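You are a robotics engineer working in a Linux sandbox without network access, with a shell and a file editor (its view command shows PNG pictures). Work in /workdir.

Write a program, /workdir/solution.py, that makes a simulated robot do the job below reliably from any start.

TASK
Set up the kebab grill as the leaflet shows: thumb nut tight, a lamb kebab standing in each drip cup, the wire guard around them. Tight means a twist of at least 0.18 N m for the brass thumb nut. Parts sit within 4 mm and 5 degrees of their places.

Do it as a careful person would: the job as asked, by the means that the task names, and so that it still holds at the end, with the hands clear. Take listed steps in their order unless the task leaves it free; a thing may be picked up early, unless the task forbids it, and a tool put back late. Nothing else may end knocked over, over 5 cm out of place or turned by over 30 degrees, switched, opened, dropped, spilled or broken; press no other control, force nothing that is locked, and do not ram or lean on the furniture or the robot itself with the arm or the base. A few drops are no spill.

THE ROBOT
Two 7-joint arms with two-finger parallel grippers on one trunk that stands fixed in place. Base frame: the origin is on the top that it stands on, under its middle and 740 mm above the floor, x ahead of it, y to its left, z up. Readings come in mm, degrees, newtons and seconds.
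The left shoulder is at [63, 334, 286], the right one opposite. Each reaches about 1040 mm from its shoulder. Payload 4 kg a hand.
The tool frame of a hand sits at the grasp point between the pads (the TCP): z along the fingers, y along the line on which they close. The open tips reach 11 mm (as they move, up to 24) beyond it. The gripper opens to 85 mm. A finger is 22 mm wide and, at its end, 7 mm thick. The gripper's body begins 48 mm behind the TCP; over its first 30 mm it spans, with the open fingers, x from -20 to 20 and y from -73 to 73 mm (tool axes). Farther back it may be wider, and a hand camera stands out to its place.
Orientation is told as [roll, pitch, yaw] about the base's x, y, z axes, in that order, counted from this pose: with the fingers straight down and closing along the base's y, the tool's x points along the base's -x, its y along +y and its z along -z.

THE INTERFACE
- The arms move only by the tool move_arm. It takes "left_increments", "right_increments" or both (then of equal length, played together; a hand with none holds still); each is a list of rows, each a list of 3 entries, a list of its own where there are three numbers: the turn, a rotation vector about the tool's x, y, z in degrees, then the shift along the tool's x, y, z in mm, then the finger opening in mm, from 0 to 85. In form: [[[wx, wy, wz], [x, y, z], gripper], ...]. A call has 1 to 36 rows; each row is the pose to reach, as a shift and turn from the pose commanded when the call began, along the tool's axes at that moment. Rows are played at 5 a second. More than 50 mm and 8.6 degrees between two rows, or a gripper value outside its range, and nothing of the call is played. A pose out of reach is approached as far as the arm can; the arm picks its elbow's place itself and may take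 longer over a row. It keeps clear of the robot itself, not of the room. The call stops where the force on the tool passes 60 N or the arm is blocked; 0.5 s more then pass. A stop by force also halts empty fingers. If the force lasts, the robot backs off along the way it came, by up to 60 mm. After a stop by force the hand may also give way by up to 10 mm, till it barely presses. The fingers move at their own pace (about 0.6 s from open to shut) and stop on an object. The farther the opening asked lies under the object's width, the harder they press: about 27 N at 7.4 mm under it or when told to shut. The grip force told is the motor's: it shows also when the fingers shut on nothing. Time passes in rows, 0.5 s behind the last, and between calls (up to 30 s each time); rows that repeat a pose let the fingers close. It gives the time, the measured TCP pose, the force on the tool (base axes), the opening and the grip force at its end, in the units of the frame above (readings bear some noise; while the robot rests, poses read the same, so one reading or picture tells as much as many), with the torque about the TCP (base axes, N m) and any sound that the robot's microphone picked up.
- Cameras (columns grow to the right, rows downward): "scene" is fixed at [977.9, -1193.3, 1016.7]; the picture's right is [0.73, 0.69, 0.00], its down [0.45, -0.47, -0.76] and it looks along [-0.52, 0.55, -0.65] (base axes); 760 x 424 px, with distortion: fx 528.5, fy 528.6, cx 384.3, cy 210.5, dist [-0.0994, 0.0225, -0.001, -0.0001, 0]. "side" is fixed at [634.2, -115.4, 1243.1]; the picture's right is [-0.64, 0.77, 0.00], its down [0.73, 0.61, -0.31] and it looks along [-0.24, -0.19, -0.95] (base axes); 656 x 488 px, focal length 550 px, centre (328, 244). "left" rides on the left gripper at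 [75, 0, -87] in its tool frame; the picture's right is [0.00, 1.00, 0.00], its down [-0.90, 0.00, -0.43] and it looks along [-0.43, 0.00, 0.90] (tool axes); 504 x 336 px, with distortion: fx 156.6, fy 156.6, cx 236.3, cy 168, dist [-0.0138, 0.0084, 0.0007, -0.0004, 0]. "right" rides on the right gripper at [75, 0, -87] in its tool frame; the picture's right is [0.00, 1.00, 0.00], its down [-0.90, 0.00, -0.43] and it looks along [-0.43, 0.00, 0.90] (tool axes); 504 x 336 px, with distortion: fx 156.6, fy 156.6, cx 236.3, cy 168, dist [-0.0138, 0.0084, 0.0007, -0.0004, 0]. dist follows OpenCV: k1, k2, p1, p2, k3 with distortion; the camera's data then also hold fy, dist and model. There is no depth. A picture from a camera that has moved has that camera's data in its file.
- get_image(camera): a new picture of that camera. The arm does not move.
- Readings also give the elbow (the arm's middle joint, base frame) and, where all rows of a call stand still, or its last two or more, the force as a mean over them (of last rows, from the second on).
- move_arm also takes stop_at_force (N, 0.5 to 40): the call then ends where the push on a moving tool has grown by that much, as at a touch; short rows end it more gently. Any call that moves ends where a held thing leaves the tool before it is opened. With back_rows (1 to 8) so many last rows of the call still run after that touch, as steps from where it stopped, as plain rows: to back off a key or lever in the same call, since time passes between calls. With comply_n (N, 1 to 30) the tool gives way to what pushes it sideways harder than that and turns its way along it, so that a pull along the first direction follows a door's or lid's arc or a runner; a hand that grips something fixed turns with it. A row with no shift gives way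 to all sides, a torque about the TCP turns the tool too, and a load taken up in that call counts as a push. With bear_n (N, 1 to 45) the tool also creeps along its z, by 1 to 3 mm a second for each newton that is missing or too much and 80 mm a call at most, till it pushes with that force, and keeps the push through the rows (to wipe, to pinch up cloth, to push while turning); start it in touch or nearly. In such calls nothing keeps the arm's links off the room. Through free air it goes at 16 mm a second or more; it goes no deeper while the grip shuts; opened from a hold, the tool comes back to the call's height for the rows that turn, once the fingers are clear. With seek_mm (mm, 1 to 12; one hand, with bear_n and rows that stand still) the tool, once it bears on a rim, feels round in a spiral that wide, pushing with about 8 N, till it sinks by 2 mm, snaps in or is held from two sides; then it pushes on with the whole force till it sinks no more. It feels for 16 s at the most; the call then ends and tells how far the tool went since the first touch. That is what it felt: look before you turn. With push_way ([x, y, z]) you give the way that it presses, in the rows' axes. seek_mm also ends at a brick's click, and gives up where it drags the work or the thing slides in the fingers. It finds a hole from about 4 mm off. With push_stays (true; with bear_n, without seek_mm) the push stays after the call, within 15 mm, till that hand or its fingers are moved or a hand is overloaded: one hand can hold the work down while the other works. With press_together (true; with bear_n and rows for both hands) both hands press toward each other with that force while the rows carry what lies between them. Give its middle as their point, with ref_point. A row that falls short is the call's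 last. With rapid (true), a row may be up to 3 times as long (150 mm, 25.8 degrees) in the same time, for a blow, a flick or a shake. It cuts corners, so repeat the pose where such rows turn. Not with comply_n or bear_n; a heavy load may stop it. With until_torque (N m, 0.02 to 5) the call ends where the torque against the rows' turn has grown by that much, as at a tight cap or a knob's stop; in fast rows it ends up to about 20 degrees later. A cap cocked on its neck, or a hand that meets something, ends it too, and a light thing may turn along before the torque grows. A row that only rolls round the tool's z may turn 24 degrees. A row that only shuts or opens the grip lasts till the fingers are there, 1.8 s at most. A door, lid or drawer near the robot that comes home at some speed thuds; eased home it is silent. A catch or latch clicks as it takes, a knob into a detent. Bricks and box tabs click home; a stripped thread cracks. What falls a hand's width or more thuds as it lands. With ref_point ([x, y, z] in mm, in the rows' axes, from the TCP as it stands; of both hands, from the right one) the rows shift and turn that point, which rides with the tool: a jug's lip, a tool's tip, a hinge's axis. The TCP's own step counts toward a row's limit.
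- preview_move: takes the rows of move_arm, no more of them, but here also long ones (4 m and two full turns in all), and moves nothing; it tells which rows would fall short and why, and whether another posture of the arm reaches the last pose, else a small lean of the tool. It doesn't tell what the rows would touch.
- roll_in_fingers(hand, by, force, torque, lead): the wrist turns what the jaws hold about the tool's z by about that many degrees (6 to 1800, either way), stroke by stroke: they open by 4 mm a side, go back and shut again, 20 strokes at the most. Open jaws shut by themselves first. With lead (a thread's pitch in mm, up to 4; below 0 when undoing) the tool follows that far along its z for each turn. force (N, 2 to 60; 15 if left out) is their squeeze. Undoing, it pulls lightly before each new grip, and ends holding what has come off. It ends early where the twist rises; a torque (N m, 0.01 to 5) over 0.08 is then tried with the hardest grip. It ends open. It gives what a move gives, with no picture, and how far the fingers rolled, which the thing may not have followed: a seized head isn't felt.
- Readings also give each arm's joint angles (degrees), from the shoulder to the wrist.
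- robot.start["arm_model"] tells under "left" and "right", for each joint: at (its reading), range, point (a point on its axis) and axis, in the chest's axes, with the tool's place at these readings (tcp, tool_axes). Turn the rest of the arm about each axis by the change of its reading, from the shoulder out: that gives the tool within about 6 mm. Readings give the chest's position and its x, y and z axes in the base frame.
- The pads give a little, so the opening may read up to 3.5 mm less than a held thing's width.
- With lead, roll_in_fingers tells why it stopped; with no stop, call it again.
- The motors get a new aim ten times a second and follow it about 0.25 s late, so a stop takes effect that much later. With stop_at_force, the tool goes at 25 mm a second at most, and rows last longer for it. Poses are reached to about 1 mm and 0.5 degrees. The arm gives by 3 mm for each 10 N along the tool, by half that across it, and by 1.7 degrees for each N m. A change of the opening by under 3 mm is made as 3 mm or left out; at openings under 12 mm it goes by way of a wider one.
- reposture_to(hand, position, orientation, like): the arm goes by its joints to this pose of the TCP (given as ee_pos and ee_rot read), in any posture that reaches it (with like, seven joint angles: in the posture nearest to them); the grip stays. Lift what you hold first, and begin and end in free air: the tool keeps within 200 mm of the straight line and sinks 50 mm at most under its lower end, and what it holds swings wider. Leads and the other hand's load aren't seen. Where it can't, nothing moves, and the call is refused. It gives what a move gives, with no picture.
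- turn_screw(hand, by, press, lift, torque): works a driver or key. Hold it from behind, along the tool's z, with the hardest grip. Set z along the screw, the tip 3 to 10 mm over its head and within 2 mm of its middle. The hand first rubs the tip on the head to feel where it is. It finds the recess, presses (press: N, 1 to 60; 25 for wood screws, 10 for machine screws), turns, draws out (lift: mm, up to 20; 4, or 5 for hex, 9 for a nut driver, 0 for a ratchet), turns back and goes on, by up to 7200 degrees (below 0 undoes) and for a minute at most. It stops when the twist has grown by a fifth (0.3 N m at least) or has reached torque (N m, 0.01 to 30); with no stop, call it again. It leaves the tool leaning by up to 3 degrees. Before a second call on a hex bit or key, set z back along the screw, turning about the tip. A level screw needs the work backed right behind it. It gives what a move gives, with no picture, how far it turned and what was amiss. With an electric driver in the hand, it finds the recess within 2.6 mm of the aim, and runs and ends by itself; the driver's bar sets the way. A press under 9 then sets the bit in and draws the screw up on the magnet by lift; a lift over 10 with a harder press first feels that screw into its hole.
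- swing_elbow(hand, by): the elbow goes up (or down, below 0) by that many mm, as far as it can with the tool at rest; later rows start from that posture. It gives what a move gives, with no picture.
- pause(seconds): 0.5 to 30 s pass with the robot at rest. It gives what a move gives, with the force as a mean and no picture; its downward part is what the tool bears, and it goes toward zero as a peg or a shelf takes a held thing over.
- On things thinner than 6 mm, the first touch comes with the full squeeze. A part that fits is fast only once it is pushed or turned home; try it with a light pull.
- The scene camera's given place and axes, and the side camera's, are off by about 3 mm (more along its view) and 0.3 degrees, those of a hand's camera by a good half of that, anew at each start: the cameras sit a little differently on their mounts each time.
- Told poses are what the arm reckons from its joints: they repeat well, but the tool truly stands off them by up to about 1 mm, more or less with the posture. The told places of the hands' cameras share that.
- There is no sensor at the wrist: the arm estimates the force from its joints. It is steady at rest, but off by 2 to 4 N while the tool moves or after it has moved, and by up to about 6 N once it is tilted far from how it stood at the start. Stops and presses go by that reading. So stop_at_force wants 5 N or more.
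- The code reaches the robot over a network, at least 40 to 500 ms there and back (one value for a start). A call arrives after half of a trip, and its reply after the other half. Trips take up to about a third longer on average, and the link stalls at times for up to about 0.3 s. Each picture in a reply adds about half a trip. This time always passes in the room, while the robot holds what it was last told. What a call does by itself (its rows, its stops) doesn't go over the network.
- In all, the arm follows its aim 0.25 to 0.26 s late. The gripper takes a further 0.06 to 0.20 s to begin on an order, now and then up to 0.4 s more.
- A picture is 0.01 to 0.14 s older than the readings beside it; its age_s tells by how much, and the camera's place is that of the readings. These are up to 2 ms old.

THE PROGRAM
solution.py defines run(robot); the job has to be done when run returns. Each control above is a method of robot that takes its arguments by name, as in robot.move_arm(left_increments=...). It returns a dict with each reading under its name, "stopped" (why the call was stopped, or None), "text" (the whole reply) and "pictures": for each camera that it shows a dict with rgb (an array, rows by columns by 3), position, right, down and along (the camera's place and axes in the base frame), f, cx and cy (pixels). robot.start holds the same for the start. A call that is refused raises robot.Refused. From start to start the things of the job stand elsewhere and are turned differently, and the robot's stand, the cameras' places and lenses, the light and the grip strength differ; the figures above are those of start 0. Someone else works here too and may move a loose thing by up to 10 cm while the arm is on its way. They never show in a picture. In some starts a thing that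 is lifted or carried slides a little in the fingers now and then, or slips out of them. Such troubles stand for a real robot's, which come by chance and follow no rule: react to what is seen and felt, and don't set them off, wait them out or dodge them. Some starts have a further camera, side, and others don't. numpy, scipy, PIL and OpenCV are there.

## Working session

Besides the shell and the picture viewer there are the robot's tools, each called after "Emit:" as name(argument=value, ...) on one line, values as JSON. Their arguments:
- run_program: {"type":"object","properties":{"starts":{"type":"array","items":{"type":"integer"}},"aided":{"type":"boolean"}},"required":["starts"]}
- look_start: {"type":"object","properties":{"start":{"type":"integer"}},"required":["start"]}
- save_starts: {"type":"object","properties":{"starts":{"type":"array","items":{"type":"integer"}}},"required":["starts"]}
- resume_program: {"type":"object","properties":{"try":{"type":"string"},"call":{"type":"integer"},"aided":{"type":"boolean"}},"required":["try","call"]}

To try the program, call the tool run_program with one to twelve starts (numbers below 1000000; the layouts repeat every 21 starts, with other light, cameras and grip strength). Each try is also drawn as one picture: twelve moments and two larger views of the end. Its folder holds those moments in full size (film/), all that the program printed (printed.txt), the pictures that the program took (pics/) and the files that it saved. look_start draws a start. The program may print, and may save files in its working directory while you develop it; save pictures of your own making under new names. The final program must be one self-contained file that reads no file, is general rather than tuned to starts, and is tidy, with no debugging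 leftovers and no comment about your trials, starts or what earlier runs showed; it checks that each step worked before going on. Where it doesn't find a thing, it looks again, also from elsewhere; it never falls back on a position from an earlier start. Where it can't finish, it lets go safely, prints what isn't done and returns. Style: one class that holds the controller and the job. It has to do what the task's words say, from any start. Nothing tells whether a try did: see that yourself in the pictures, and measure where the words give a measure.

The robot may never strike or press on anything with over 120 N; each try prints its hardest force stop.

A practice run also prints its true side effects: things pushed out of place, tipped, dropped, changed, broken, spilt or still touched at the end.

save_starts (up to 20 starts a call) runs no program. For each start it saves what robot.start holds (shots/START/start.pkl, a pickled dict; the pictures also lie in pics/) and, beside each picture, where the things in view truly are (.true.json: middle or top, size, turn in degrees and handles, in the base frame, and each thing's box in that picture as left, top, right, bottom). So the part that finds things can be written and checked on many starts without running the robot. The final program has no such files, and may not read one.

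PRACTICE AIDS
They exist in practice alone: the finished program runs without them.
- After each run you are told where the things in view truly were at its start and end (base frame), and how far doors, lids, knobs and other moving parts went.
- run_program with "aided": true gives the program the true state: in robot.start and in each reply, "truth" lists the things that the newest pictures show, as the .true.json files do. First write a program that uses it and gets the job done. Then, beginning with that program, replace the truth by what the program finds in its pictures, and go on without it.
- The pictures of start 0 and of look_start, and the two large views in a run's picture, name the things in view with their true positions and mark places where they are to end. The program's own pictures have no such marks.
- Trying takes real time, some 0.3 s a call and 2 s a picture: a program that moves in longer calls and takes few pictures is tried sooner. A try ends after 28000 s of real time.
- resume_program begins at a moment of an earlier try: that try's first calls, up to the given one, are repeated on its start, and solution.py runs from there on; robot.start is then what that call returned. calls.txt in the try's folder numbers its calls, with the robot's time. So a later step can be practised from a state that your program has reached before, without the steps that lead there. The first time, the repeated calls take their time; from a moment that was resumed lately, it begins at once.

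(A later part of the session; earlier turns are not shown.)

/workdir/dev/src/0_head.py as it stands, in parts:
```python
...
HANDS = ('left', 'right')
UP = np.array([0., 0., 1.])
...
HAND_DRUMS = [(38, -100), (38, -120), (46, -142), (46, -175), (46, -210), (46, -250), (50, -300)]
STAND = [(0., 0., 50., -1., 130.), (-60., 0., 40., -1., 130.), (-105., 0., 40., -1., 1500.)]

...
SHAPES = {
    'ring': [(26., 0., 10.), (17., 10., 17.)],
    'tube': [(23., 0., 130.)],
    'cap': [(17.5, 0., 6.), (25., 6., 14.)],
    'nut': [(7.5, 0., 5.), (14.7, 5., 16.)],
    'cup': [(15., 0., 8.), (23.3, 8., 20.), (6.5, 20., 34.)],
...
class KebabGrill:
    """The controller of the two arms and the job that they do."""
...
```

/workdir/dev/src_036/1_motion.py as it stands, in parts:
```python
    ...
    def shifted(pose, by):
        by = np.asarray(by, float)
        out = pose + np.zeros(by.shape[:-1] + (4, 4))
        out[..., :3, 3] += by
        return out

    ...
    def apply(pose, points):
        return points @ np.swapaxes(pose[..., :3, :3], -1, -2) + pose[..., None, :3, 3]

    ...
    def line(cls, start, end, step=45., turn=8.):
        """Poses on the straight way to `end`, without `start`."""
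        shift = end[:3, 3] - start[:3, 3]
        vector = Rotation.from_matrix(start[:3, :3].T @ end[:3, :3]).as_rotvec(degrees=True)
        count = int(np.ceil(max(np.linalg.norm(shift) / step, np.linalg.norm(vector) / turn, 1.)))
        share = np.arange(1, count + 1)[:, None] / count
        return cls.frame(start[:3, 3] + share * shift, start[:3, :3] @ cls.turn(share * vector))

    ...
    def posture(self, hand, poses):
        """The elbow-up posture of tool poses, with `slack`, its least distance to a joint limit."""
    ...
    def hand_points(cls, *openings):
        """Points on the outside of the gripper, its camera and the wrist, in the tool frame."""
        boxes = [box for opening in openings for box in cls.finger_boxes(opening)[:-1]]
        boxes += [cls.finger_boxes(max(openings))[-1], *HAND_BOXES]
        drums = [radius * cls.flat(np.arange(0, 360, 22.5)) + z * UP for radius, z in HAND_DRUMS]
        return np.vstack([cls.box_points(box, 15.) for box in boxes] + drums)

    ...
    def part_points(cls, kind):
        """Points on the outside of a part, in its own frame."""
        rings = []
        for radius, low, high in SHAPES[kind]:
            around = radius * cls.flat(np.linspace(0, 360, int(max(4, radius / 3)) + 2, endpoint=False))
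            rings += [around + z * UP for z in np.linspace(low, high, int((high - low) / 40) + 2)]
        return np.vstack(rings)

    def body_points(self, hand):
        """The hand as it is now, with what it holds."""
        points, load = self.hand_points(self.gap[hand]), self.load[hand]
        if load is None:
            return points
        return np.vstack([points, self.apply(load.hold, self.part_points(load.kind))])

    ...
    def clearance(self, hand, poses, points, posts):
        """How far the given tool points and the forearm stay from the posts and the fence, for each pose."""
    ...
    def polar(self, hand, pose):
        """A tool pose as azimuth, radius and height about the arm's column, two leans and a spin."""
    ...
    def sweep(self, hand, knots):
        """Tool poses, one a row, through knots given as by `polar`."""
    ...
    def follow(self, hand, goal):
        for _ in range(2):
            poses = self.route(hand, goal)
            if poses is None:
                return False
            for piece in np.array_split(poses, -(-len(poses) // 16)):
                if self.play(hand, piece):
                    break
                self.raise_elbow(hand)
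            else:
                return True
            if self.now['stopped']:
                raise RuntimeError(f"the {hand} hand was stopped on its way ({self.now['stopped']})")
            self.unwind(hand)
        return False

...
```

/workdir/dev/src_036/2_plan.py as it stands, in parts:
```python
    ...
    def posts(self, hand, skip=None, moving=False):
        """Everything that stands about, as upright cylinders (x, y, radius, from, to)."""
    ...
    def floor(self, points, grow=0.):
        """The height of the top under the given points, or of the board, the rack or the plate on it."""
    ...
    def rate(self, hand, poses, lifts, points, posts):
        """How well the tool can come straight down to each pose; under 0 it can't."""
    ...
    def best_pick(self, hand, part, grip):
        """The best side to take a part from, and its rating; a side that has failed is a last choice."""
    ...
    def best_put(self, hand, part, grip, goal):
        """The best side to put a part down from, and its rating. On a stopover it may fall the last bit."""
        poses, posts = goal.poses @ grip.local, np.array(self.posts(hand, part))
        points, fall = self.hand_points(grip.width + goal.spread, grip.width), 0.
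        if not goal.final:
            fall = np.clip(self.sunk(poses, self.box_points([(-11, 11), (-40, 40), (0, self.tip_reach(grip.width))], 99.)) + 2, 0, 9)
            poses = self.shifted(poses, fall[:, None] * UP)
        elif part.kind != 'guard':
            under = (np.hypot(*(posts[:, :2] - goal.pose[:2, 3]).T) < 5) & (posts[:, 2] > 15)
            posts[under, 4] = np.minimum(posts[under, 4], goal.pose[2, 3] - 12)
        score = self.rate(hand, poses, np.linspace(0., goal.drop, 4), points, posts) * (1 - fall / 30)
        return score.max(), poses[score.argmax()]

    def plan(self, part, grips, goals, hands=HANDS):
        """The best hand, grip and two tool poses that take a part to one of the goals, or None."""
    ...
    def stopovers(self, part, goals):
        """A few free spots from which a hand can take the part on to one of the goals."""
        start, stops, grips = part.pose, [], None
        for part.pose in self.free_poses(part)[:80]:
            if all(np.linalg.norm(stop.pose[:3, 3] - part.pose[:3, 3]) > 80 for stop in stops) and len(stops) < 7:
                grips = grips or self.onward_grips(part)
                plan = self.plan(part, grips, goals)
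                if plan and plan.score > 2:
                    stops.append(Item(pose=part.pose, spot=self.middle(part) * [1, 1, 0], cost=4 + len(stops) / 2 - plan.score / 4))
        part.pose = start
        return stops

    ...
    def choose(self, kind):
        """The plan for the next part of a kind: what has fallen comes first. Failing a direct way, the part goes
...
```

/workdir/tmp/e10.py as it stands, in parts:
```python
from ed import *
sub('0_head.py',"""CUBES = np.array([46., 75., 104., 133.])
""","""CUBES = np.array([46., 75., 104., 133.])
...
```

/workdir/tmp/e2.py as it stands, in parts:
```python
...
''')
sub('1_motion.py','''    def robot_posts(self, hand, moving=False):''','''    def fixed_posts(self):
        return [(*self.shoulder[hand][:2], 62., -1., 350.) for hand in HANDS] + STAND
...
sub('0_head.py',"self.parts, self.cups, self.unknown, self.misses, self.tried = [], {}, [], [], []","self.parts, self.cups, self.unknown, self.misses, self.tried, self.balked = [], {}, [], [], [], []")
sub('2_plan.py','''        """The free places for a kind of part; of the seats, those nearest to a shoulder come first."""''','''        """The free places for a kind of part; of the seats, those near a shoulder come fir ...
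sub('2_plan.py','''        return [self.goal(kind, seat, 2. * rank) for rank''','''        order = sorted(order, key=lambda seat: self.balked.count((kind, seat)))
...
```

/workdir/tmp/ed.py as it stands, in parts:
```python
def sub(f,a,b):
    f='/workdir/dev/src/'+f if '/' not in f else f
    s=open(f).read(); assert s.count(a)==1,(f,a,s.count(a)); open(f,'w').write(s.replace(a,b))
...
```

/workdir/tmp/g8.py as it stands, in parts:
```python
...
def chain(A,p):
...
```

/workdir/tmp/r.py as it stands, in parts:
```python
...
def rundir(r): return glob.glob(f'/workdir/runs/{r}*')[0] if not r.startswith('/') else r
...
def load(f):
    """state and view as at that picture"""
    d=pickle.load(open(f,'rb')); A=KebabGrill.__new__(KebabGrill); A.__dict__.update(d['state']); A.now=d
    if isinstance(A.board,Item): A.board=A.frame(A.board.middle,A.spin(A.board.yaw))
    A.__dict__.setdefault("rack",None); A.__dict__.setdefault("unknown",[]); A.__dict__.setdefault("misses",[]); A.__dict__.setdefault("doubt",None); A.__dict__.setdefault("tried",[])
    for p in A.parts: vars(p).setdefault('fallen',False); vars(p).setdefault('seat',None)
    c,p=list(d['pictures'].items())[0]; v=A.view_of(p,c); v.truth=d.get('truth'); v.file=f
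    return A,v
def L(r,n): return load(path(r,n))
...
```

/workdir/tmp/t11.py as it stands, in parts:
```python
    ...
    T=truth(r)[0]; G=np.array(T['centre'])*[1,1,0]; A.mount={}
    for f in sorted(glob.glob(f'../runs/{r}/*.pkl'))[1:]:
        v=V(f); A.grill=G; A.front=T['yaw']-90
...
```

```bash
cd /workdir/runs; for s in 0 18 9 3 8; do echo "=== $s"; grep -E '!!|-- |RELAY|ODD|END' 036_start$s/log.txt | cut -c1-200 | head -42; done
```

```text
=== 0
[807|43] lower height 27.2 op 13.3 F [-0.5, 0.6, 0.7] stop stopped in row 7 (left hand) !! HIGH
[826|43] lower height 25.7 op 13.3 F [0.1, 0.1, 0.4] stop stopped in row 5 (left hand): !! HIGH
[833|44] lower height 25.7 op 13.3 F [-1.0, 0.5, -0.3] stop stopped in row 9 (left hand !! HIGH
[852|44] lower height 24.0 op 13.3 F [-0.6, 0.8, 2.0] stop stopped in row 6 (left hand) !! HIGH
[880|45] seated 79 kebab[ 183.1 -280.    58. ]/0 [-0.2  0.3  0. ] [7.] !! NOT SEATED
[880|45] !! bring raised RuntimeError('the kebab does not sit as it should')
[955|54] -- search [ 183.3 -280.5  148. ] 90 fallen [] missing ['kebab']
[1016|56] !! bring raised RuntimeError('the kebab does not go into its place')
[1046|57] -- set_down 96 kebab[236.2 -26.5  28.2]/0
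[1046|57] -- unload 96 kebab[236.2 -26.5  28.2]/0
[1073|63] -- search [235.7 -25.9 118.2] 105 fallen ['kebab[199.5 -56.8  48.7]/93'] missing ['kebab']
[1114|70] -- search [ 244.  -250.4    0. ] 113 fallen ['kebab[199.5 -56.8  48.7]/93', 'kebab[ 131.  -331.3   19. ]/93'] missing []
[1114|81] == choose kebab[ 131.  -331.3   19. ]/93 RELAY kebab[ 340.  -620.    27.4]/90 right score 1.8 lean 18>18 ODD w12
[1156|82] -- set_down 115 kebab[ 340.7 -622.4   27.4]/90
[1196|88] -- search [ 340.7 -532.4   26.6] 123 fallen ['kebab[199.5 -56.8  48.7]/93', 'kebab[ 338.4 -622.8   23. ]/91'] missing []
[1196|89] == choose kebab[ 338.4 -622.8   23. ]/91 seat 3 left score 12.2 lean 46>45 ODD w12
[1285|110] !! no way left [300.4 -27.1 258.2] [ 230.7 -314.2  276.3]
[1285|110] !! bring raised RuntimeError('there is no clear way for the kebab')
[1314|111] -- set_down 131 kebab[299.  -34.3  34.3]/3
[1314|111] -- unload 131 kebab[299.  -34.3  34.3]/3
[1362|119] -- search [299.9 -30.1 124.2] 140 fallen ['kebab[199.5 -56.8  48.7]/93', 'kebab[299.5 -19.5  38.6]/101'] missing []
[1362|129] == choose kebab[299.5 -19.5  38.6]/101 RELAY kebab[ 290.  -620.    25.3]/90 right score -5.8 lean 31>10 ODD w27
[1412|130] -- set_down 142 kebab[ 289.4 -621.7   23.8]/90
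[1467|137] -- search [ 289.4 -531.7   23.7] 153 fallen ['kebab[199.5 -56.8  48.7]/93', 'kebab[ 288.7 -621.4   23.1]/91'] missing []
[1467|137] == choose kebab[ 288.7 -621.4   23.1]/91 seat 2 left score 8.7 lean 31>60 ODD w12
[1505|139] lower height 22.6 op 13.3 F [0.1, -0.9, -1.2] stop stopped in row 11 (left han !! HIGH
[1524|139] lower height 20.6 op 13.3 F [-0.3, -0.8, -1.0] stop stopped in row 6 (left han !! HIGH
[1576|156] !! no way left [357.7 -39.1 259. ] [ 283.  -302.3  277.3]
[1576|156] !! bring raised RuntimeError('there is no clear way for the kebab')
[1605|156] -- set_down 162 kebab[358.4 -30.6  34.6]/2
[1605|156] -- unload 162 kebab[358.4 -30.6  34.6]/2
[1614|158] -- search [357.8 -33.1 124.5] 166 fallen ['kebab[199.5 -56.8  48.7]/93'] missing ['kebab']
[1650|171] !! take raised RuntimeError('the fingers did not get hold of the kebab')
[1674|174] -- search [327.2 -89.3 100. ] 174 fallen ['kebab[199.5 -56.8  48.7]/93'] missing ['kebab']
[1734|184] -- search [ 244.  -249.7    0. ] 186 fallen ['kebab[199.5 -56.8  48.7]/93'] missing ['kebab']
[1791|198] == choose kebab[199.5 -56.8  48.7]/93 seat 0 left score -1.4 lean 48>45 ODD w12
[1813|199] !! take raised RuntimeError('the fingers did not get hold of the kebab')
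[1837|201] seated 202 kebab[ 229.7 -183.3   58. ]/1 [0. 0. 0.] [-9.] !! NOT SEATED
[1837|201] -- gone kebab[ 229.7 -183.3   58. ]/1 [15. 11. 24.]
[1870|206] -- search [288.6 -55.6  44.7] 207 fallen ['kebab[192.7 -58.1  50.7]/94'] missing ['kebab']
[1929|219] seated 215 kebab[ 229.4 -183.7   56.4]/0 [ 2.2 -0.  -1.6] [-6.] !! NOT SEATED
[1929|219] !! bring raised RuntimeError('the kebab does not sit as it should')
=== 18
[172|24] == choose tube[   2.2 -656.7   24.3]/91 RELAY tube[ 107.1 -560.     0. ]/0 right score 11.8 lean 19>75 ODD w46
[212|25] -- set_down 32 tube[ 105.7 -560.     0.8]/1
[965|47] !! no way left [238.8 -27.7 258.8] [ 227.7 -305.1  276.6]
[965|47] !! bring raised RuntimeError('there is no clear way for the kebab')
[977|47] -- set_down 80 kebab[237.2 -27.2   9.9]/0
[977|47] -- unload 80 kebab[237.2 -27.2   9.9]/0
[989|49] -- search [237.2 -26.7  99.9] 85 fallen [] missing []
[1050|54] !! no way left [359.3 -38.9 258.6] [ 282.8 -294.2  276.3]
[1050|54] !! bring raised RuntimeError('there is no clear way for the kebab')
[1080|54] -- set_down 94 kebab[359.3 -29.   34. ]/2
[1080|54] -- unload 94 kebab[359.3 -29.   34. ]/2
[1132|59] -- search [358.7 -32.4 124. ] 103 fallen ['kebab[355.8 -49.9  65.7]/110'] missing []
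[1132|68] == choose kebab[355.8 -49.9  65.7]/110 RELAY kebab[ 307.1 -650.    25.3]/90 right score -4.5 lean 20>10 ODD w27
[1195|69] -- set_down 105 kebab[ 308.3 -648.4   21.6]/90
[1245|77] -- search [ 308.  -558.4   22. ] 113 fallen ['kebab[ 305.3 -648.9   24.7]/91'] missing []
[1245|77] == choose kebab[ 305.3 -648.9   24.7]/91 seat 2 left score 9.6 lean 39>53 ODD w12
[1323|83] !! no way left [237.5 -40.  257.9] [ 309.9 -242.8  277.3]
[1323|83] !! bring raised RuntimeError('there is no clear way for the kebab')
[1354|83] -- set_down 121 kebab[237.7 -37.2  33.6]/0
[1354|83] -- unload 121 kebab[237.7 -37.2  33.6]/0
[1367|85] -- search [237.7 -37.7 123.6] 126 fallen [] missing ['kebab']
[1397|85] lower height 23.9 op 13.2 F [-0.1, 1.8, 1.2] stop stopped in row 10 (left hand !! HIGH
[1416|86] lower height 22.1 op 13.2 F [0.3, 2.0, 1.3] stop stopped in row 5 (left hand): !! HIGH
[1425|86] lower height 22.0 op 13.2 F [-0.2, 2.0, 1.2] stop stopped in row 12 (left hand !! HIGH
[1444|86] lower height 19.5 op 13.2 F [0.6, 1.9, 1.8] stop stopped in row 6 (left hand): !! HIGH
[1456|86] lower height 19.4 op 13.2 F [0.6, 0.8, 3.1] stop stopped in row 12 (left hand) !! HIGH
[1475|86] lower height 17.8 op 13.2 F [1.4, 1.2, 1.0] stop stopped in row 6 (left hand): !! HIGH
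[1477|86] !! bring raised RuntimeError('the kebab does not go into its place')
[1505|86] -- set_down 132 kebab[321.7 -84.   29.1]/1
[1505|86] -- unload 132 kebab[321.7 -84.   29.1]/1
[1554|90] -- search [320.9 -84.2 119.1] 141 fallen [] missing ['kebab']
[1595|95] -- search [ 244.2 -240.     0. ] 148 fallen [] missing ['kebab']
[1618|97] !! no way left [380.9 -75.8 263.9] [ 227.4 -302.8  277.1]
[1618|97] !! bring raised RuntimeError('there is no clear way for the kebab')
[1630|97] -- set_down 151 kebab[381.8 -74.8   9.9]/1
[1630|97] -- unload 151 kebab[381.8 -74.8   9.9]/1
[1651|102] -- search [379.9 -75.9  99.8] 158 fallen [] missing ['kebab']
[1746|103] lower height 24.2 op 13.2 F [-0.6, 0.0, 2.5] stop stopped in row 10 (left hand !! HIGH
[1766|103] lower height 22.1 op 13.2 F [0.1, -0.1, -1.0] stop stopped in row 6 (left hand !! HIGH
[1775|104] lower height 21.9 op 13.2 F [0.0, 0.7, -1.0] stop stopped in row 13 (left hand !! HIGH
[1817|105] seated 173 kebab[ 315.1 -245.2   53.3]/0 [ 1.7 -3.2 -4.7] [2.] !! NOT SEATED
[1817|105] !! bring raised RuntimeError('the kebab does not sit as it should')
=== 9
[1019|43] seated 83 kebab[ 182.3 -279.4   58. ]/0 [0.4 0.8 0. ] [-23.] !! NOT SEATED
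[1019|43] !! bring raised RuntimeError('the kebab does not sit as it should')
[1055|48] -- search [ 182.1 -279.5  148. ] 90 fallen [] missing ['kebab']
[1139|50] !! bring raised RuntimeError('the kebab does not go into its place')
[1173|51] -- set_down 96 kebab[358.5 -81.6  35. ]/2
[1173|51] -- unload 96 kebab[358.5 -81.6  35. ]/2
[1217|53] -- search [357.6 -84.1 124.9] 104 fallen [] missing ['kebab']
[1307|65] -- search [ 243.3 -311.1    0. ] 118 fallen [] missing ['kebab']
[1491|70] seated 138 kebab[ 284.5 -363.7   57.6]/0 [ 0.3 -0.5 -0.4] [4.] !! NOT SEATED
[1491|70] !! bring raised RuntimeError('the kebab does not sit as it should')
[1530|72] seated 146 kebab[ 181.4 -337.1   58. ]/3 [0. 0. 0.] [13.] !! NOT SEATED
[1530|72] -- gone kebab[ 181.4 -337.1   58. ]/3 [0. 3.]
[1540|74] seated 148 cup[ 180.4 -338.1   48. ]/0 [-0.3 -0.3 -0. ] [16.] !! NOT SEATED
[1540|74] -- gone cup[ 180.4 -338.1   48. ]/0 [13. -2.]
[1553|75] seated 150 cup[ 180.7 -278.9   48. ]/0 [-1.7  1.   0. ] [21.] !! NOT SEATED
[1553|75] -- gone cup[ 180.7 -278.9   48. ]/0 [ 3.  4. -2.]
[1695|102] -- search [ 284.8 -363.8  147.6] 169 fallen ['kebab[357.8 -85.1  31.3]/24'] missing ['cup', 'kebab']
[1733|104] seated 177 cup[ 283.  -363.5   48. ]/0 [-1.6  0.1  0. ] [21.] !! NOT SEATED
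[1733|104] -- gone cup[ 283.  -363.5   48. ]/0 [ 3. 10.  8. 10.]
[1790|121] -- search [ 273.8 -610.8    0. ] 186 fallen ['kebab[357.8 -85.1  31.3]/24', 'kebab[ 134.6 -301.9   12.5]/90'] missing ['cup']
[1810|129] -- search [274.1  -9.    0. ] 190 fallen ['kebab[357.8 -85.1  31.3]/24', 'kebab[ 134.6 -301.9   12.5]/90'] missing ['cup']
[1841|130] -- gone kebab[ 153.1 -381.2   10. ]/0 [-1.  3.  0.]
[1844|130] -- gone kebab[ 148.9 -410.8   10. ]/0 [-7.  7.]
[1936|148] -- search [ 274.3 -309.6    0. ] 205 fallen ['kebab[357.8 -85.1  31.3]/24', 'kebab[ 134.6 -301.9   12.5]/90', 'kebab[ 245.8 -373.    74.9]/94', 'cup[  38.8 -196.6   29.7]/139'] missing ['cu
[1936|162] == choose cup[  38.8 -196.6   29.7]/139 RELAY cup[ 239.9 -521.6   18.6]/35 left score -1.5 lean 51>55 ODD w46
[1993|174] !! no way left [  51.6 -181.8   73.8] [ 242.  -518.    83.6]
[1993|174] !! set_down raised RuntimeError('there is no clear way for the cup')
[2015|174] -- set_down 207 cup[  37.7 -195.9   29.8]/139
[2015|174] -- unload 207 cup[  37.7 -195.9   29.8]/139
[2085|190] !! no way left [  52.  -168.4  104.7] [ 321.4 -248.7  127.9]
[2101|190] END ring:0 tube:0 cap:0 nut:0 cup:3 kebab:5 guard:1
=== 3
[677|33] !! take raised RuntimeError('the cup slipped out')
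[680|33] -- unload 51 cup[ 222.9 -349.6   44.4]/0
[724|46] !! no way left [ 195.6 -259.1  108.4] [ 229.  -331.1  107.1]
[724|47] !! no way left [ 195.6 -259.1  108.4] [ 252.2 -290.8  129.1]
[724|48] !! no way left [ 195.6 -259.1  108.4] [ 236.  -338.1  107.1]
[730|52] -- search [ 222.9 -349.6   61.4] 58 fallen ['cup[ 221.4 -346.7    1.9]/4'] missing []
[768|53] lower height 3.6 op 12.6 F [0.9, 1.9, 0.7] stop stopped in row 10 (left hand) !! HIGH
[1186|68] lower height 23.8 op 13.3 F [1.7, 4.5, -1.0] stop stopped in row 9 (left hand) !! HIGH
[1205|68] lower height 20.7 op 13.3 F [0.4, 0.9, -2.6] stop stopped in row 5 (left hand) !! HIGH
[1216|68] lower height 19.4 op 13.3 F [1.1, 0.5, 0.1] stop stopped in row 12 (left hand) !! HIGH
[1235|68] lower height 17.8 op 13.3 F [0.9, -0.2, 0.7] stop stopped in row 4 (left hand) !! HIGH
[1245|69] lower height 17.6 op 13.3 F [1.2, 0.2, 1.5] stop stopped in row 12 (left hand) !! HIGH
[1264|69] lower height 17.0 op 13.3 F [0.8, 1.8, 0.3] stop stopped in row 4 (left hand): !! HIGH
[1265|69] !! bring raised RuntimeError('the kebab does not go into its place')
[1295|69] -- set_down 114 kebab[211.8 323.2  28.7]/0
[1295|69] -- unload 114 kebab[211.8 323.2  28.7]/0
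[1370|78] -- search [211.9 322.7 118.7] 125 fallen [] missing ['kebab']
[1465|86] !! no way right [  51.6 -464.4  262.6] [ 186.4 -452.3  254.7]
[1465|87] !! no way right [  51.6 -464.4  262.6] [ 185.2 -461.6  254.7]
[1521|93] -- search [ 225.7 -150.5    0. ] 149 fallen [] missing ['kebab']
[1626|107] -- search [226.4 449.5   0. ] 170 fallen [] missing ['kebab']
[1696|115] -- search [226.1 149.7   0. ] 182 fallen [] missing ['kebab']
[1702|116] !! no way right [ 459.5 -350.7  410. ] [ 138.5 -502.4  251.1]
[1702|116] !! no way right [ 459.5 -350.7  410. ] [ 133.9 -513.6  251.1]
[1725|124] !! no way right [ 185.1 -493.9  196.5] [ -41.7 -488.3  180.2]
[1725|125] !! no way right [ 185.1 -493.9  196.5] [  73.5 -488.3  180.2]
[1725|127] !! no way right [ 185.1 -493.9  196.5] [  25.7 -509.3  189.5]
[1725|128] !! no way right [ 185.1 -493.9  196.5] [ -35.7 -473.9  180.2]
[1725|129] !! no way right [ 185.1 -493.9  196.5] [  73.5 -488.3  180.2]
[1725|130] !! no way right [ 185.1 -493.9  196.5] [  92.  -483.3  150.4]
[1725|131] !! no way right [ 185.1 -493.9  196.5] [ 212.  -485.1  182.4]
[1725|132] !! no way right [ 185.1 -493.9  196.5] [ 208.2 -476.   182.4]
[1725|133] !! no way right [ 185.1 -493.9  196.5] [ 251.8 -474.4  167.1]
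[1775|137] !! no way right [ 131.  -490.9  213.8] [   5.6 -474.4  213.8]
[1775|138] !! no way right [ 131.  -490.9  213.8] [ -32.4 -512.5  213.8]
[1779|139] !! no way right [ 147.5 -512.5  213.8] [ -32.4 -512.5  213.8]
[1782|141] -- search [ 223.8 -450.7    0. ] 195 fallen ['kebab[  -1.8 -578.1   32.6]/84'] missing []
[1782|141] == choose kebab[  -1.8 -578.1   32.6]/84 seat 5 right score 8.6 lean 70>23 ODD w12
[1797|142] !! examine raised RuntimeError('the kebab is not where it was seen')
[1889|155] -- search [  87.  -579.1   41.7] 213 fallen ['kebab[   7.7 -577.3   35.7]/28'] missing []
[1889|155] == choose kebab[   7.7 -577.3   35.7]/28 seat 5 right score 15.2 lean 2>30 ODD w12
[1907|156] !! take raised RuntimeError('the fingers did not get hold of the kebab')
=== 8
[254|26] lower height 20.8 op 49.2 F [-1.1, 0.9, 0.3] stop stopped in row 9 (right hand !! HIGH
[524|29] !! examine raised RuntimeError('the cup is not where it was seen')
[554|44] -- search [ 406.8 -757.4   17. ] 50 fallen ['cup[ 406.8 -756.5    2.8]/4'] missing []
[630|46] lower height 5.3 op 13.6 F [-2.1, 1.2, 0.2] stop stopped in row 9 (right hand !! HIGH
[1071|61] lower height 17.6 op 12.8 F [-1.3, -0.7, -0.3] stop stopped in row 12 (right h !! HIGH
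[1090|62] lower height 15.6 op 12.8 F [-1.8, -0.6, -1.8] stop stopped in row 4 (right ha !! HIGH
[1098|62] lower height 15.8 op 12.8 F [-1.5, 0.4, -0.2] stop stopped in row 14 (right ha !! HIGH
[1116|62] lower height 14.1 op 12.8 F [-1.4, -0.3, -0.8] stop stopped in row 4 (right ha !! HIGH
[1128|62] lower height 14.3 op 12.8 F [-2.5, -0.9, -0.7] stop stopped in row 16 (right h !! HIGH
[1146|62] lower height 12.6 op 12.8 F [-2.1, 0.4, -2.3] stop stopped in row 3 (right han !! HIGH
[1147|62] !! bring raised RuntimeError('the kebab does not go into its place')
[1179|63] -- set_down 108 kebab[359.7 -83.4  24. ]/1
[1179|63] -- unload 108 kebab[359.7 -83.4  24. ]/1
[1202|65] -- search [360.3 -84.6 113.9] 114 fallen [] missing []
[1262|67] seated 122 kebab[ 290.3 -247.2   57.6]/0 [ 0.7 -0.7 -0.4] [-16.] !! NOT SEATED
[1262|67] !! bring raised RuntimeError('the kebab does not sit as it should')
[1275|68] -- search [ 290.4 -247.1  147.6] 126 fallen [] missing []
[1286|70] -- gone kebab[ 154.1 -193.3   10. ]/0 [ 9.  3. 13.]
[1306|75] -- search [ 244.9 -299.7    0. ] 134 fallen ['kebab[ 345.3 -295.7   37.2]/100'] missing []
[1306|75] == choose kebab[ 345.3 -295.7   37.2]/100 seat 1 left score 2.3 lean 40>60 ODD w12
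[1346|76] lower height 24.8 op 13.2 F [-0.2, -1.3, 3.7] stop stopped in row 12 (left han !! HIGH
[1365|76] lower height 23.6 op 13.2 F [1.3, -1.0, 4.6] stop stopped in row 6 (left hand) !! HIGH
[1400|77] seated 142 kebab[ 290.2 -246.4   57.1]/0 [-0.4 -0.7 -0.9] [6.] !! NOT SEATED
[1400|77] !! bring raised RuntimeError('the kebab does not sit as it should')
[1422|80] -- search [ 289.8 -246.6  147.1] 148 fallen [] missing []
[1482|81] seated 156 kebab[ 290.1 -246.7   54.6]/0 [ 1.2  0.1 -3.4] [1.] !! NOT SEATED
[1482|81] !! bring raised RuntimeError('the kebab does not sit as it should')
[1513|84] seated 164 cup[ 287.3 -246.9   48. ]/0 [-0.7 -0.8  0. ] [25.] !! NOT SEATED
[1513|84] -- gone cup[ 287.3 -246.9   48. ]/0 [11. 16. 23. 12.]
[1555|105] -- search [ 290.2 -247.5  144.6] 170 fallen ['kebab[ 295.8 -239.9   54.8]/93'] missing ['cup']
[1573|106] -- gone kebab[ 155.1 -193.1   10. ]/0 [2. 3. 9.]
[1635|126] -- search [ 245.4 -299.2    0. ] 184 fallen ['kebab[ 295.8 -239.9   54.8]/93', 'kebab[ 318.3 -309.    74.3]/113'] missing ['cup']
[1695|142] -- search [ 275.5 -599.1    0. ] 195 fallen ['kebab[ 295.8 -239.9   54.8]/93', 'kebab[ 318.3 -309.    74.3]/113'] missing ['cup']
[1737|152] -- search [275.    0.4   0. ] 205 fallen ['kebab[ 295.8 -239.9   54.8]/93', 'kebab[ 318.3 -309.    74.3]/113'] missing ['cup']
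[1817|170] -- search [ 275.4 -299.4    0. ] 215 fallen ['kebab[ 295.8 -239.9   54.8]/93', 'kebab[ 318.3 -309.    74.3]/113'] missing ['cup']
[1860|185] -- search [ 275.1 -899.5    0. ] 222 fallen ['kebab[ 295.8 -239.9   54.8]/93', 'kebab[ 318.3 -309.    74.3]/113'] missing ['cup']
[1893|189] -- search [275.1 300.5   0. ] 226 fallen ['kebab[ 295.8 -239.9   54.8]/93', 'kebab[ 318.3 -309.    74.3]/113'] missing ['cup']
[1922|194] -- search [   5.5 -598.7    0. ] 232 fallen ['kebab[ 295.8 -239.9   54.8]/93', 'kebab[ 318.3 -309.    74.3]/113'] missing ['cup']
[1980|207] -- search [4.9 0.4 0. ] 242 fallen ['kebab[ 295.8 -239.9   54.8]/93', 'kebab[ 318.3 -309.    74.3]/113'] missing ['cup']
[2015|217] -- search [   4.9 -299.6    0. ] 248 fallen ['kebab[ 295.8 -239.9   54.8]/93', 'kebab[ 318.3 -309.    74.3]/113'] missing ['cup']
[2067|234] -- search [   6.2 -898.7    0. ] 261 fallen ['kebab[ 295.8 -239.9   54.8]/93', 'kebab[ 318.3 -309.    74.3]/113', 'cup[   43.9 -1027.     28.2]/112'] missing []
[2067|237] == choose cup[   43.9 -1027.     28.2]/112 RELAY cup[ 226.9 -678.7   17.8]/35 right score 9.8 lean 22>55 ODD w46
```

```bash
cd /workdir/tmp; cp -r ../dev/src ../dev/src_037pre; cat > t1.py <<'EOF'
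from r import *
for run,n in (('036_start9',207),('036_start0',224),('036_start3',53)):
    fs=sorted(glob.glob(rundir(run)+'/*.pkl'))
    print(run,len(fs),[f.split('/')[-1] for f in fs[n-4:n+3]])
EOF
python t1.py; grep -n 'no way' ../runs/036_start*/log.txt | awk '{print $1,$5,$6,$7,$8,$9,$10,$11,$12,$13,$14}' | sed 's/..\/runs\///; s/\/log.txt//' | awk -F: '{c[$1]++} END{for(k in c)print k,c[k]}'; grep -n -B3 -A3 'no way' ../runs/036_start0/log.txt | tail -20 | cut -c1-220; cat ../runs/036_start16/log.txt | tail -8 | cut -c1-250; cat ../dev/build.py
```

```text
036_start9 216 ['204_inspect.pkl', '205_inspect.pkl', '206_take_cup.pkl', '207_take_cup.pkl', '208_look_round.pkl', '209_look_round.pkl', '210_look_round.pkl']
036_start0 245 ['221_seated.pkl', '222_inspect.pkl', '223_inspect.pkl', '224_inspect.pkl', '225_look_round.pkl', '226_look_round.pkl', '227_look_round.pkl']
036_start3 249 ['050_take_cup.pkl', '051_take_cup.pkl', '052_look_round.pkl', '053_look_round.pkl', '054_look_round.pkl', '055_look_round.pkl', '056_inspect.pkl']
036_start3 20
036_start9 2
036_start18 4
036_start0 3
206:[1285|110] !! no way left [300.4 -27.1 258.2] [ 230.7 -314.2  276.3]
207-[1285|110] !! bring raised RuntimeError('there is no clear way for the kebab')
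208-[1311|110] seek ['the left tool went since the first touch: [-0.6, -1.1, -1.8]'] op 13.3 F [-0.4, 1.3, 8.4] stop 
209-[1314|111] -- set_down 131 kebab[299.  -34.3  34.3]/3
--
255-[1565|153] examine [160, 161] kebab[358.4 -35.8  10. ]/0 moved [-0.2 -0.2  0. ] [51. 60.]
256-[1576|153] tip 162 [-4.5  5.5 25. ] foot moved [-6.2  0.   1.5]
257-[1576|153] take ok op 13.3 F [-1.4, 1.3, -0.6] stop 
258:[1576|156] !! no way left [357.7 -39.1 259. ] [ 283.  -302.3  277.3]
259-[1576|156] !! bring raised RuntimeError('there is no clear way for the kebab')
260-[1602|156] seek ['the left tool went since the first touch: [-1.1, 0.2, -1.7]'] op 13.3 F [-1.1, 0.4, 8.3] stop 
261-[1605|156] -- set_down 162 kebab[358.4 -30.6  34.6]/2
--
346-[2034|247] examine [238] kebab[ 176.9 -163.1   11. ]/90 moved [0.9 0.5 0. ] [47.]
347-[2043|248] examine [238, 239] kebab[ 176.6 -162.5   11. ]/90 moved [-0.3  0.5  0. ] [47. 49.]
348-[2054|248] take ok op 24.4 F [-0.7, -0.3, -2.3] stop 
349:[2054|255] !! no way left [  94.7 -218.9   73.3] [ 299.6 -424.4   92.9]
350-[2054|255] !! set_down raised RuntimeError('there is no clear way for the kebab')
351-[2070|255] -- set_down 239 kebab[ 175.8 -162.3   11.1]/90
352-[2070|255] -- unload 239 kebab[ 175.8 -162.3   11.1]/90
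[1094|53] track 114 [245.3 600.9   0. ] -0.5 went 1.1 
[1098|53] seated 115 kebab[286.7 548.   58. ]/3 [0. 0. 0.] [59.] 
[1100|53] track 116 [247.2 602.    0. ] -0.9 went 2.6 
[1104|53] seated 117 kebab[315.4 601.   58. ]/2 [0. 0. 0.] [60.] 
[1106|54] track 118 [246.3 601.4   0. ] -0.1 went 1.8 
[1109|54] seated 119 kebab[287.  654.2  58. ]/1 [0. 0. 0.] [70.] 
[1109|54] -- search [245.5 601.    0. ] 119 fallen [] missing []
[1109|55] !! choose raised IndexError('index 18 is out of bounds for axis 0 with size 2')
import glob,sys
s=''.join(open(f).read() for f in sorted(glob.glob('/workdir/dev/src/*.py')))
open('/workdir/dev/grill.py','w').write(s)
open('/workdir/solution.py','w').write(s+('' if 'final' in sys.argv else open('/workdir/dev/trace.py').read()))
```

```bash
cd /workdir/tmp; cat > e1.py <<'EOF'
from ed import *
put('1_motion.py','route','''
    def ways(self, first, last):
        """A family of ways between two knots, up, over and down; the shortest first."""
        def raised(knot, height, radius=None):
            knot = knot.copy()
            knot[2] = max(knot[2], height)
            if radius:
                knot[1], knot[3:5] = radius, 0.
            return knot

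        ways = []
        for height, rise, sink in itertools.product((0., 100., 160., 240., 290., 350., 420., 480.), (1., .5, 0.), (1., .5, 0.)):
            up, down = raised(first, first[2] + rise * (height - first[2])), raised(last, last[2] + sink * (height - last[2]))
            middles = [[], [raised((first + last) / 2, height)]]
            for radius in (380., 500.):
                middles += [[raised((first + last) / 2, height, radius)], [raised(first, height, radius), raised(last, height, radius)]]
            ways += [np.array([first, up, *middle, down, last]) for middle in middles]
        return sorted({tuple(np.round(way, 1).ravel()): way for way in ways}.values(),
                      key=lambda way: np.linalg.norm(np.diff(way, axis=0) * EFFORT, axis=1).sum())

    @staticmethod
    def wander(first, last, passable):
        """A way between two knots that grows from both ends by random steps till they meet, or None."""
        chance, trees = np.random.default_rng(0), ([[first]], [[last]])
        for side in itertools.islice(itertools.cycle((0, 1)), 300):
            way = trees[side][chance.integers(len(trees[side]))]
            free = np.array([way[-1][0], 430., 330., 0., 0., way[-1][5] / 2])
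            knot = way[-1] + chance.uniform(0., .7) * (free - way[-1] + 170 / EFFORT * chance.normal(size=6))
            if passable([way[-1], knot]):
                trees[side].append(way + [knot])
                other = min(trees[1 - side], key=lambda other: np.linalg.norm((other[-1] - knot) * EFFORT))
                if passable([knot, other[-1]]):
                    return np.array(way + [knot] + other[::-1])[::1 - 2 * side]
        return None

    def route(self, hand, start, goal, points, posts, middle=None):
        """A short way for the given tool points that keeps within reach and clear of the posts, or None.
        The `middle` of a load is kept back from the table's front edge if that can be done."""
        first, last, ends = self.polar(hand, start), self.polar(hand, goal), np.array([start, goal])
        slack = min(0., self.posture(hand, ends).slack.min() - 3)
        room = np.minimum(self.clearance(hand, ends, points, posts) - 2, 22.)

        def height(poses):
            body = self.apply(poses, points)
            return (body[..., 2] - self.floor(body, 12.)).min()

        def passable(poses):
            away = np.linalg.norm(poses[:, None, :3, 3] - ends[:, :3, 3], axis=-1)
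            needed = np.minimum((room + np.maximum(away - 150, 0) / 5).min(axis=1), 22.)
            return (self.posture(hand, poses).slack.min() >= slack and height(poses) >= lowest
                    and np.all(self.clearance(hand, poses, points, posts) >= needed))

        def kept_back(poses, margin):
            ahead = (np.r_[ends, poses] @ middle)[:, :1]
            return self.shifted(poses, np.minimum(max(*ahead[:2, 0], self.grill[0] + 40) + margin - ahead[2:], 0) * [1, 0, 0])

        lowest, ways = min(height(ends), 30.) - 1, self.ways(first, last)
        sweeps = itertools.chain((kept_back(self.sweep(hand, knots), margin) for margin in (0., 80.) * (middle is not None) for knots in ways),
                                 (self.sweep(hand, knots) for knots in ways))
        poses = next(filter(passable, sweeps), None)
        if poses is None:
            knots = self.wander(first, last, lambda knots: passable(self.sweep(hand, np.array(knots))))
            if knots is None:
                return None
            poses = self.sweep(hand, knots)
        return np.vstack([self.line(before, after, 49., 8.5) for before, after in zip([start, *poses], poses)])
''')
sub('1_motion.py','''        for _ in range(2):
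            poses = self.route(hand, goal)
''','''        load = self.load[hand]
        middle = load and load.hold @ [0., 0., SHAPES[load.kind][-1][2] / 2, 1.]
        for _ in range(2):
            poses = self.route(hand, self.aim[hand], goal, self.body_points(hand), self.posts(hand, moving=True), middle)
''')
sub('0_head.py','''STAND = [''','''EFFORT = np.array([7., 1., 1., 5., 5., 3.])
STAND = [''')
put('2_plan.py','plan','''
    def plan(self, part, grips, goals, hands=HANDS, routed=True):
        """The best hand, grip and two tool poses that take a part to one of the goals, or None."""
        best = None
        for grip, hand in itertools.product(sorted(grips, key=lambda grip: grip.cost), hands):
            take = None
            for goal in goals:
                if best is not None and best.score > min(15., 1.1 * (take or 15.) + 1.5) - grip.cost - goal.cost:
                    continue
                take, pick = self.best_pick(hand, part, grip) if take is None else (take, pick)
                if take < 0:
                    break
                leave, put = self.best_put(hand, part, grip, goal)
                score = min(take, leave) + .1 * max(take, leave) - grip.cost - goal.cost
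                if leave >= 0 and (best is None or score > best.score):
                    best = Item(score=score, part=part, hand=hand, grip=grip, goal=goal, pick=pick, put=put, grips=grips)
        return best
''')
EOF
python e1.py; cd ..; python dev/build.py; cd tmp; cat > t2.py <<'EOF'
from r import *
def chk(A,plan):
    hand,part=plan.hand,plan.part
    pts=np.vstack([A.hand_points(plan.grip.width),A.apply(np.linalg.inv(plan.grip.local),A.part_points(part.kind))])
    t=time.time()
    st=A.shifted(plan.pick,75*UP); go=A.shifted(plan.put,plan.goal.drop*UP)
    used=[]
    w0=KebabGrill.wander
    A.wander=lambda *a:(used.append(time.time()-t),w0(*a))[1]
    r=A.route(hand,st,go,pts,A.posts(hand,part))
    print('  ',hand,part.kind,st[:3,3],go[:3,3],plan.goal.final and plan.goal.seat,'score %.1f'%plan.score,'rows',None if r is None else len(r),'%.1fs'%(time.time()-t),np.array(used),A.polar(hand,st),A.polar(hand,go),'slack',A.posture(hand,A.shifted(go,np.array([0,75,150])[:,None]*UP)).slack)
for run,n,kind in (('036_start9',206,'cup'),('036_start0',238,'kebab'),('036_start0',129,'kebab'),('036_start0',160,'kebab'),('036_start18',78,'kebab'),('036_start18',92,'kebab'),('036_start18',119,'kebab'),('036_start18',149,'kebab')):
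    A,v=L(run,n); t=time.time(); print(run,n,v.file.split('/')[-1])
    plan=A.choose(kind); print('  choose %.1f'%(time.time()-t)); chk(A,plan)
EOF
python t2.py
```

```text
036_start9 206 206_take_cup.pkl
  choose 16.0
   left cup [  53.4 -182.4  103.6] [ 242.  -518.    83.6] False score -1.5 rows None 5.5s [4.2] [-90.7 512.2 103.6 -41.5 -29.2 139.5] [-77.9 867.1  83.6 -36.9 -40.8 -42.1] slack [11.8 11.1  6.4]
036_start0 238 238_take_kebab.pkl
  choose 6.9
   left kebab [  94.  -219.9  103.2] [ 299.6 -424.4   92.9] False score -8.4 rows 63 1.8s [1.7] [-86.5 551.1 103.2 -11.8 -10.3 121.1] [ -72.4  791.7   92.9    8.7  -23.2 -104.9] slack [23.3 16.5  5.8]
036_start0 129 129_take_kebab.pkl
  choose 14.4
   left kebab [297.8 -29.  259. ] [ 231.  -313.8  277. ] 5 score 15.6 rows 42 1.1s [1.] [-56.5 430.7 259.   12.1   8.9 -53.5] [-75.1 666.3 277.  -12.2  -8.7 125.4] slack [ 15.6   0.8 -19.5]
036_start0 160 160_take_kebab.pkl
  choose 10.2
   left kebab [357.9 -36.9 259. ] [ 283.4 -302.5  277. ] 6 score 15.2 rows 40 1.0s [0.8] [-51.  472.7 259.    9.4  11.6 -39. ] [ -70.6  670.9  277.    11.6   -9.5 -129.5] slack [ 13.5   0.9 -19.4]
036_start18 78 078_take_kebab.pkl
  choose 0.0
   left kebab [239.  -27.3 259. ] [ 228.1 -304.7  277. ] 5 score 15.1 rows 61 0.7s [0.5] [-63.4 399.6 259.   -8.3  12.5  33.4] [-75.2 656.6 277.  -13.8  -5.8 112.9] slack [ 15.3  -2.  -22.1]
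036_start18 92 092_take_kebab.pkl
  choose 0.0
   left kebab [358.6 -36.8 259. ] [ 283.  -294.3  277. ] 6 score 15.4 rows 54 0.7s [0.7] [-50.9 472.9 259.    9.5  11.6 -39.1] [ -70.3  662.9  277.    11.1  -10.  -132. ] slack [ 12.4   5.6 -15. ]
036_start18 119 119_take_kebab.pkl
  choose 0.0
   left kebab [237.1 -38.4 259. ] [ 310.1 -242.8  277. ] 0 score 15.9 rows 27 0.8s [0.7] [-64.3 408.7 259.   -1.1  15.    4.3] [ -66.4  624.9  277.    14.4   -4.1 -105.8] slack [ 25.2   7.4 -13.3]
036_start18 149 149_take_kebab.pkl
  choose 0.0
   left kebab [382.9 -76.7 259. ] [ 227.7 -302.5  277. ] 5 score 15.2 rows 18 0.6s [0.6] [-51.6 519.2 259.  -14.8   2.2  81.6] [-75.2 654.3 277.  -12.6  -8.1 122.7] slack [ 17.3   4.5 -16. ]
```

```bash
cd /workdir/tmp; cat > e2.py <<'EOF'
from ed import *
put('2_plan.py','plan','''
    def plan(self, part, grips, goals, hands=HANDS, routed=True):
        """The best hand, grip and two tool poses that take a part to one of the goals, or None."""
        best = None
        for grip, hand in itertools.product(sorted(grips, key=lambda grip: grip.cost), hands):
            take = None
            for goal in goals:
                if best is not None and best.score > min(15., 1.1 * (take or 15.) + 1.5) - grip.cost - goal.cost:
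                    continue
                take, pick = self.best_pick(hand, part, grip) if take is None else (take, pick)
                if take < 0:
                    break
                leave, put = self.best_put(hand, part, grip, goal)
                plan = Item(score=min(take, leave) + .1 * max(take, leave) - grip.cost - goal.cost,
                            part=part, hand=hand, grip=grip, goal=goal, pick=pick, put=put, grips=grips)
                if leave >= 0 and (best is None or plan.score > best.score) and (not routed or self.connects(plan)):
                    best = plan
        return best

    def connects(self, plan):
        """Whether there is a way from the pick to the put."""
        points = np.vstack([self.hand_points(plan.grip.width), self.apply(np.linalg.inv(plan.grip.local), self.part_points(plan.part.kind))])
        return self.route(plan.hand, self.shifted(plan.pick, 75 * UP), self.shifted(plan.put, plan.goal.drop * UP),
                          points, self.posts(plan.hand, plan.part)) is not None
''')
sub('2_plan.py','''                plan = self.plan(part, grips, goals)
                if plan and plan.score > 2:''','''                plan = self.plan(part, grips, goals, routed=False)
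                if plan and plan.score > 2:''')
sub('2_plan.py','''        score = self.rate(hand, poses, np.linspace(0., goal.drop, 4), points, posts) * (1 - fall / 30)
''','''        score = self.rate(hand, poses, np.linspace(0., goal.drop, 4), points, posts) * (1 - fall / 30)
        if goal.final and part.kind == 'kebab':
            score *= np.clip(1 + self.posture(hand, self.shifted(poses, 200 * UP)).slack / 20, .2, 1.)
''')
sub('2_plan.py','''On a stopover it may fall the last bit."""''','''On a stopover it may fall the last bit.
        A kebab had better be in reach high over its place, too, where it passes the others."""''')
EOF
python e2.py; cd ..; python dev/build.py; cd tmp; python t2.py
```

```text
036_start9 206 206_take_cup.pkl
  choose 24.0
   left cup [  53.4 -182.4  103.6] [ 342.  -468.    83.6] False score -3.1 rows 42 1.2s [] [-90.7 512.2 103.6 -41.5 -29.2 139.5] [-70.5 846.1  83.6 -41.8 -35.7 -49.5] slack [7.7 7.1 2.4]
036_start0 238 238_take_kebab.pkl
  choose 9.3
   left kebab [  94.  -219.9  103.2] [ 299.6 -424.4   92.9] False score -8.4 rows 63 1.8s [1.6] [-86.5 551.1 103.2 -11.8 -10.3 121.1] [ -72.4  791.7   92.9    8.7  -23.2 -104.9] slack [23.3 16.5  5.8]
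036_start0 129 129_take_kebab.pkl
  choose 15.4
   right kebab [297.  -24.4 259. ] [ 231.  -313.8  277. ] 5 score 16.0 rows 21 0.5s [] [ 52.2 386.5 259.  -14.7   3.2  77.8] [  5.3 171.7 277.  -10.6  10.6  44.9] slack [33.9 19.1  5.4]
036_start0 160 160_take_kebab.pkl
  choose 12.8
   right kebab [357.  -31.7 259. ] [ 287.2 -305.7  277. ] 6 score 16.0 rows 31 0.5s [] [ 45.1 420.7 259.  -13.6   6.4  64.9] [  6.1 228.4 277.   13.7   6.1 -66.1] slack [37.5 23.2  9.7]
036_start18 78 078_take_kebab.pkl
  choose 2.3
   right kebab [234.6 -24.2 259. ] [ 228.3 -307.8  277. ] 5 score 16.0 rows 33 0.6s [] [ 60.3 352.1 259.  -14.8   2.7  79.7] [  7.5 169.7 277.    9.6  11.5 -39.9] slack [33.5 18.7  5. ]
036_start18 92 092_take_kebab.pkl
  choose 1.8
   right kebab [357.7 -31.6 259. ] [ 287.2 -297.5  277. ] 6 score 16.0 rows 30 0.5s [] [ 45.1 421.4 259.  -13.6   6.4  64.9] [  8.2 229.4 277.   13.1   7.4 -60.5] slack [36.8 22.5  8.9]
036_start18 119 119_take_kebab.pkl
  choose 0.8
   right kebab [234.5 -33.7 259. ] [ 315.4 -242.5  277. ] 0 score 16.1 rows 21 0.3s [] [ 59.5 343.8 259.  -13.1   7.4  60.5] [ 18.9 269.9 277.    5.4  14.  -21.2] slack [32.3 18.5  4.9]
036_start18 149 149_take_kebab.pkl
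  choose 0.8
   right kebab [381.  -75.4 259. ] [ 228.2 -305.9  277. ] 5 score 16.0 rows 22 0.2s [] [ 38.4 409.6 259.  -10.   11.2  41.6] [  8.2 169.8 277.    9.8  11.4 -40.6] slack [33.6 18.7  5. ]
```

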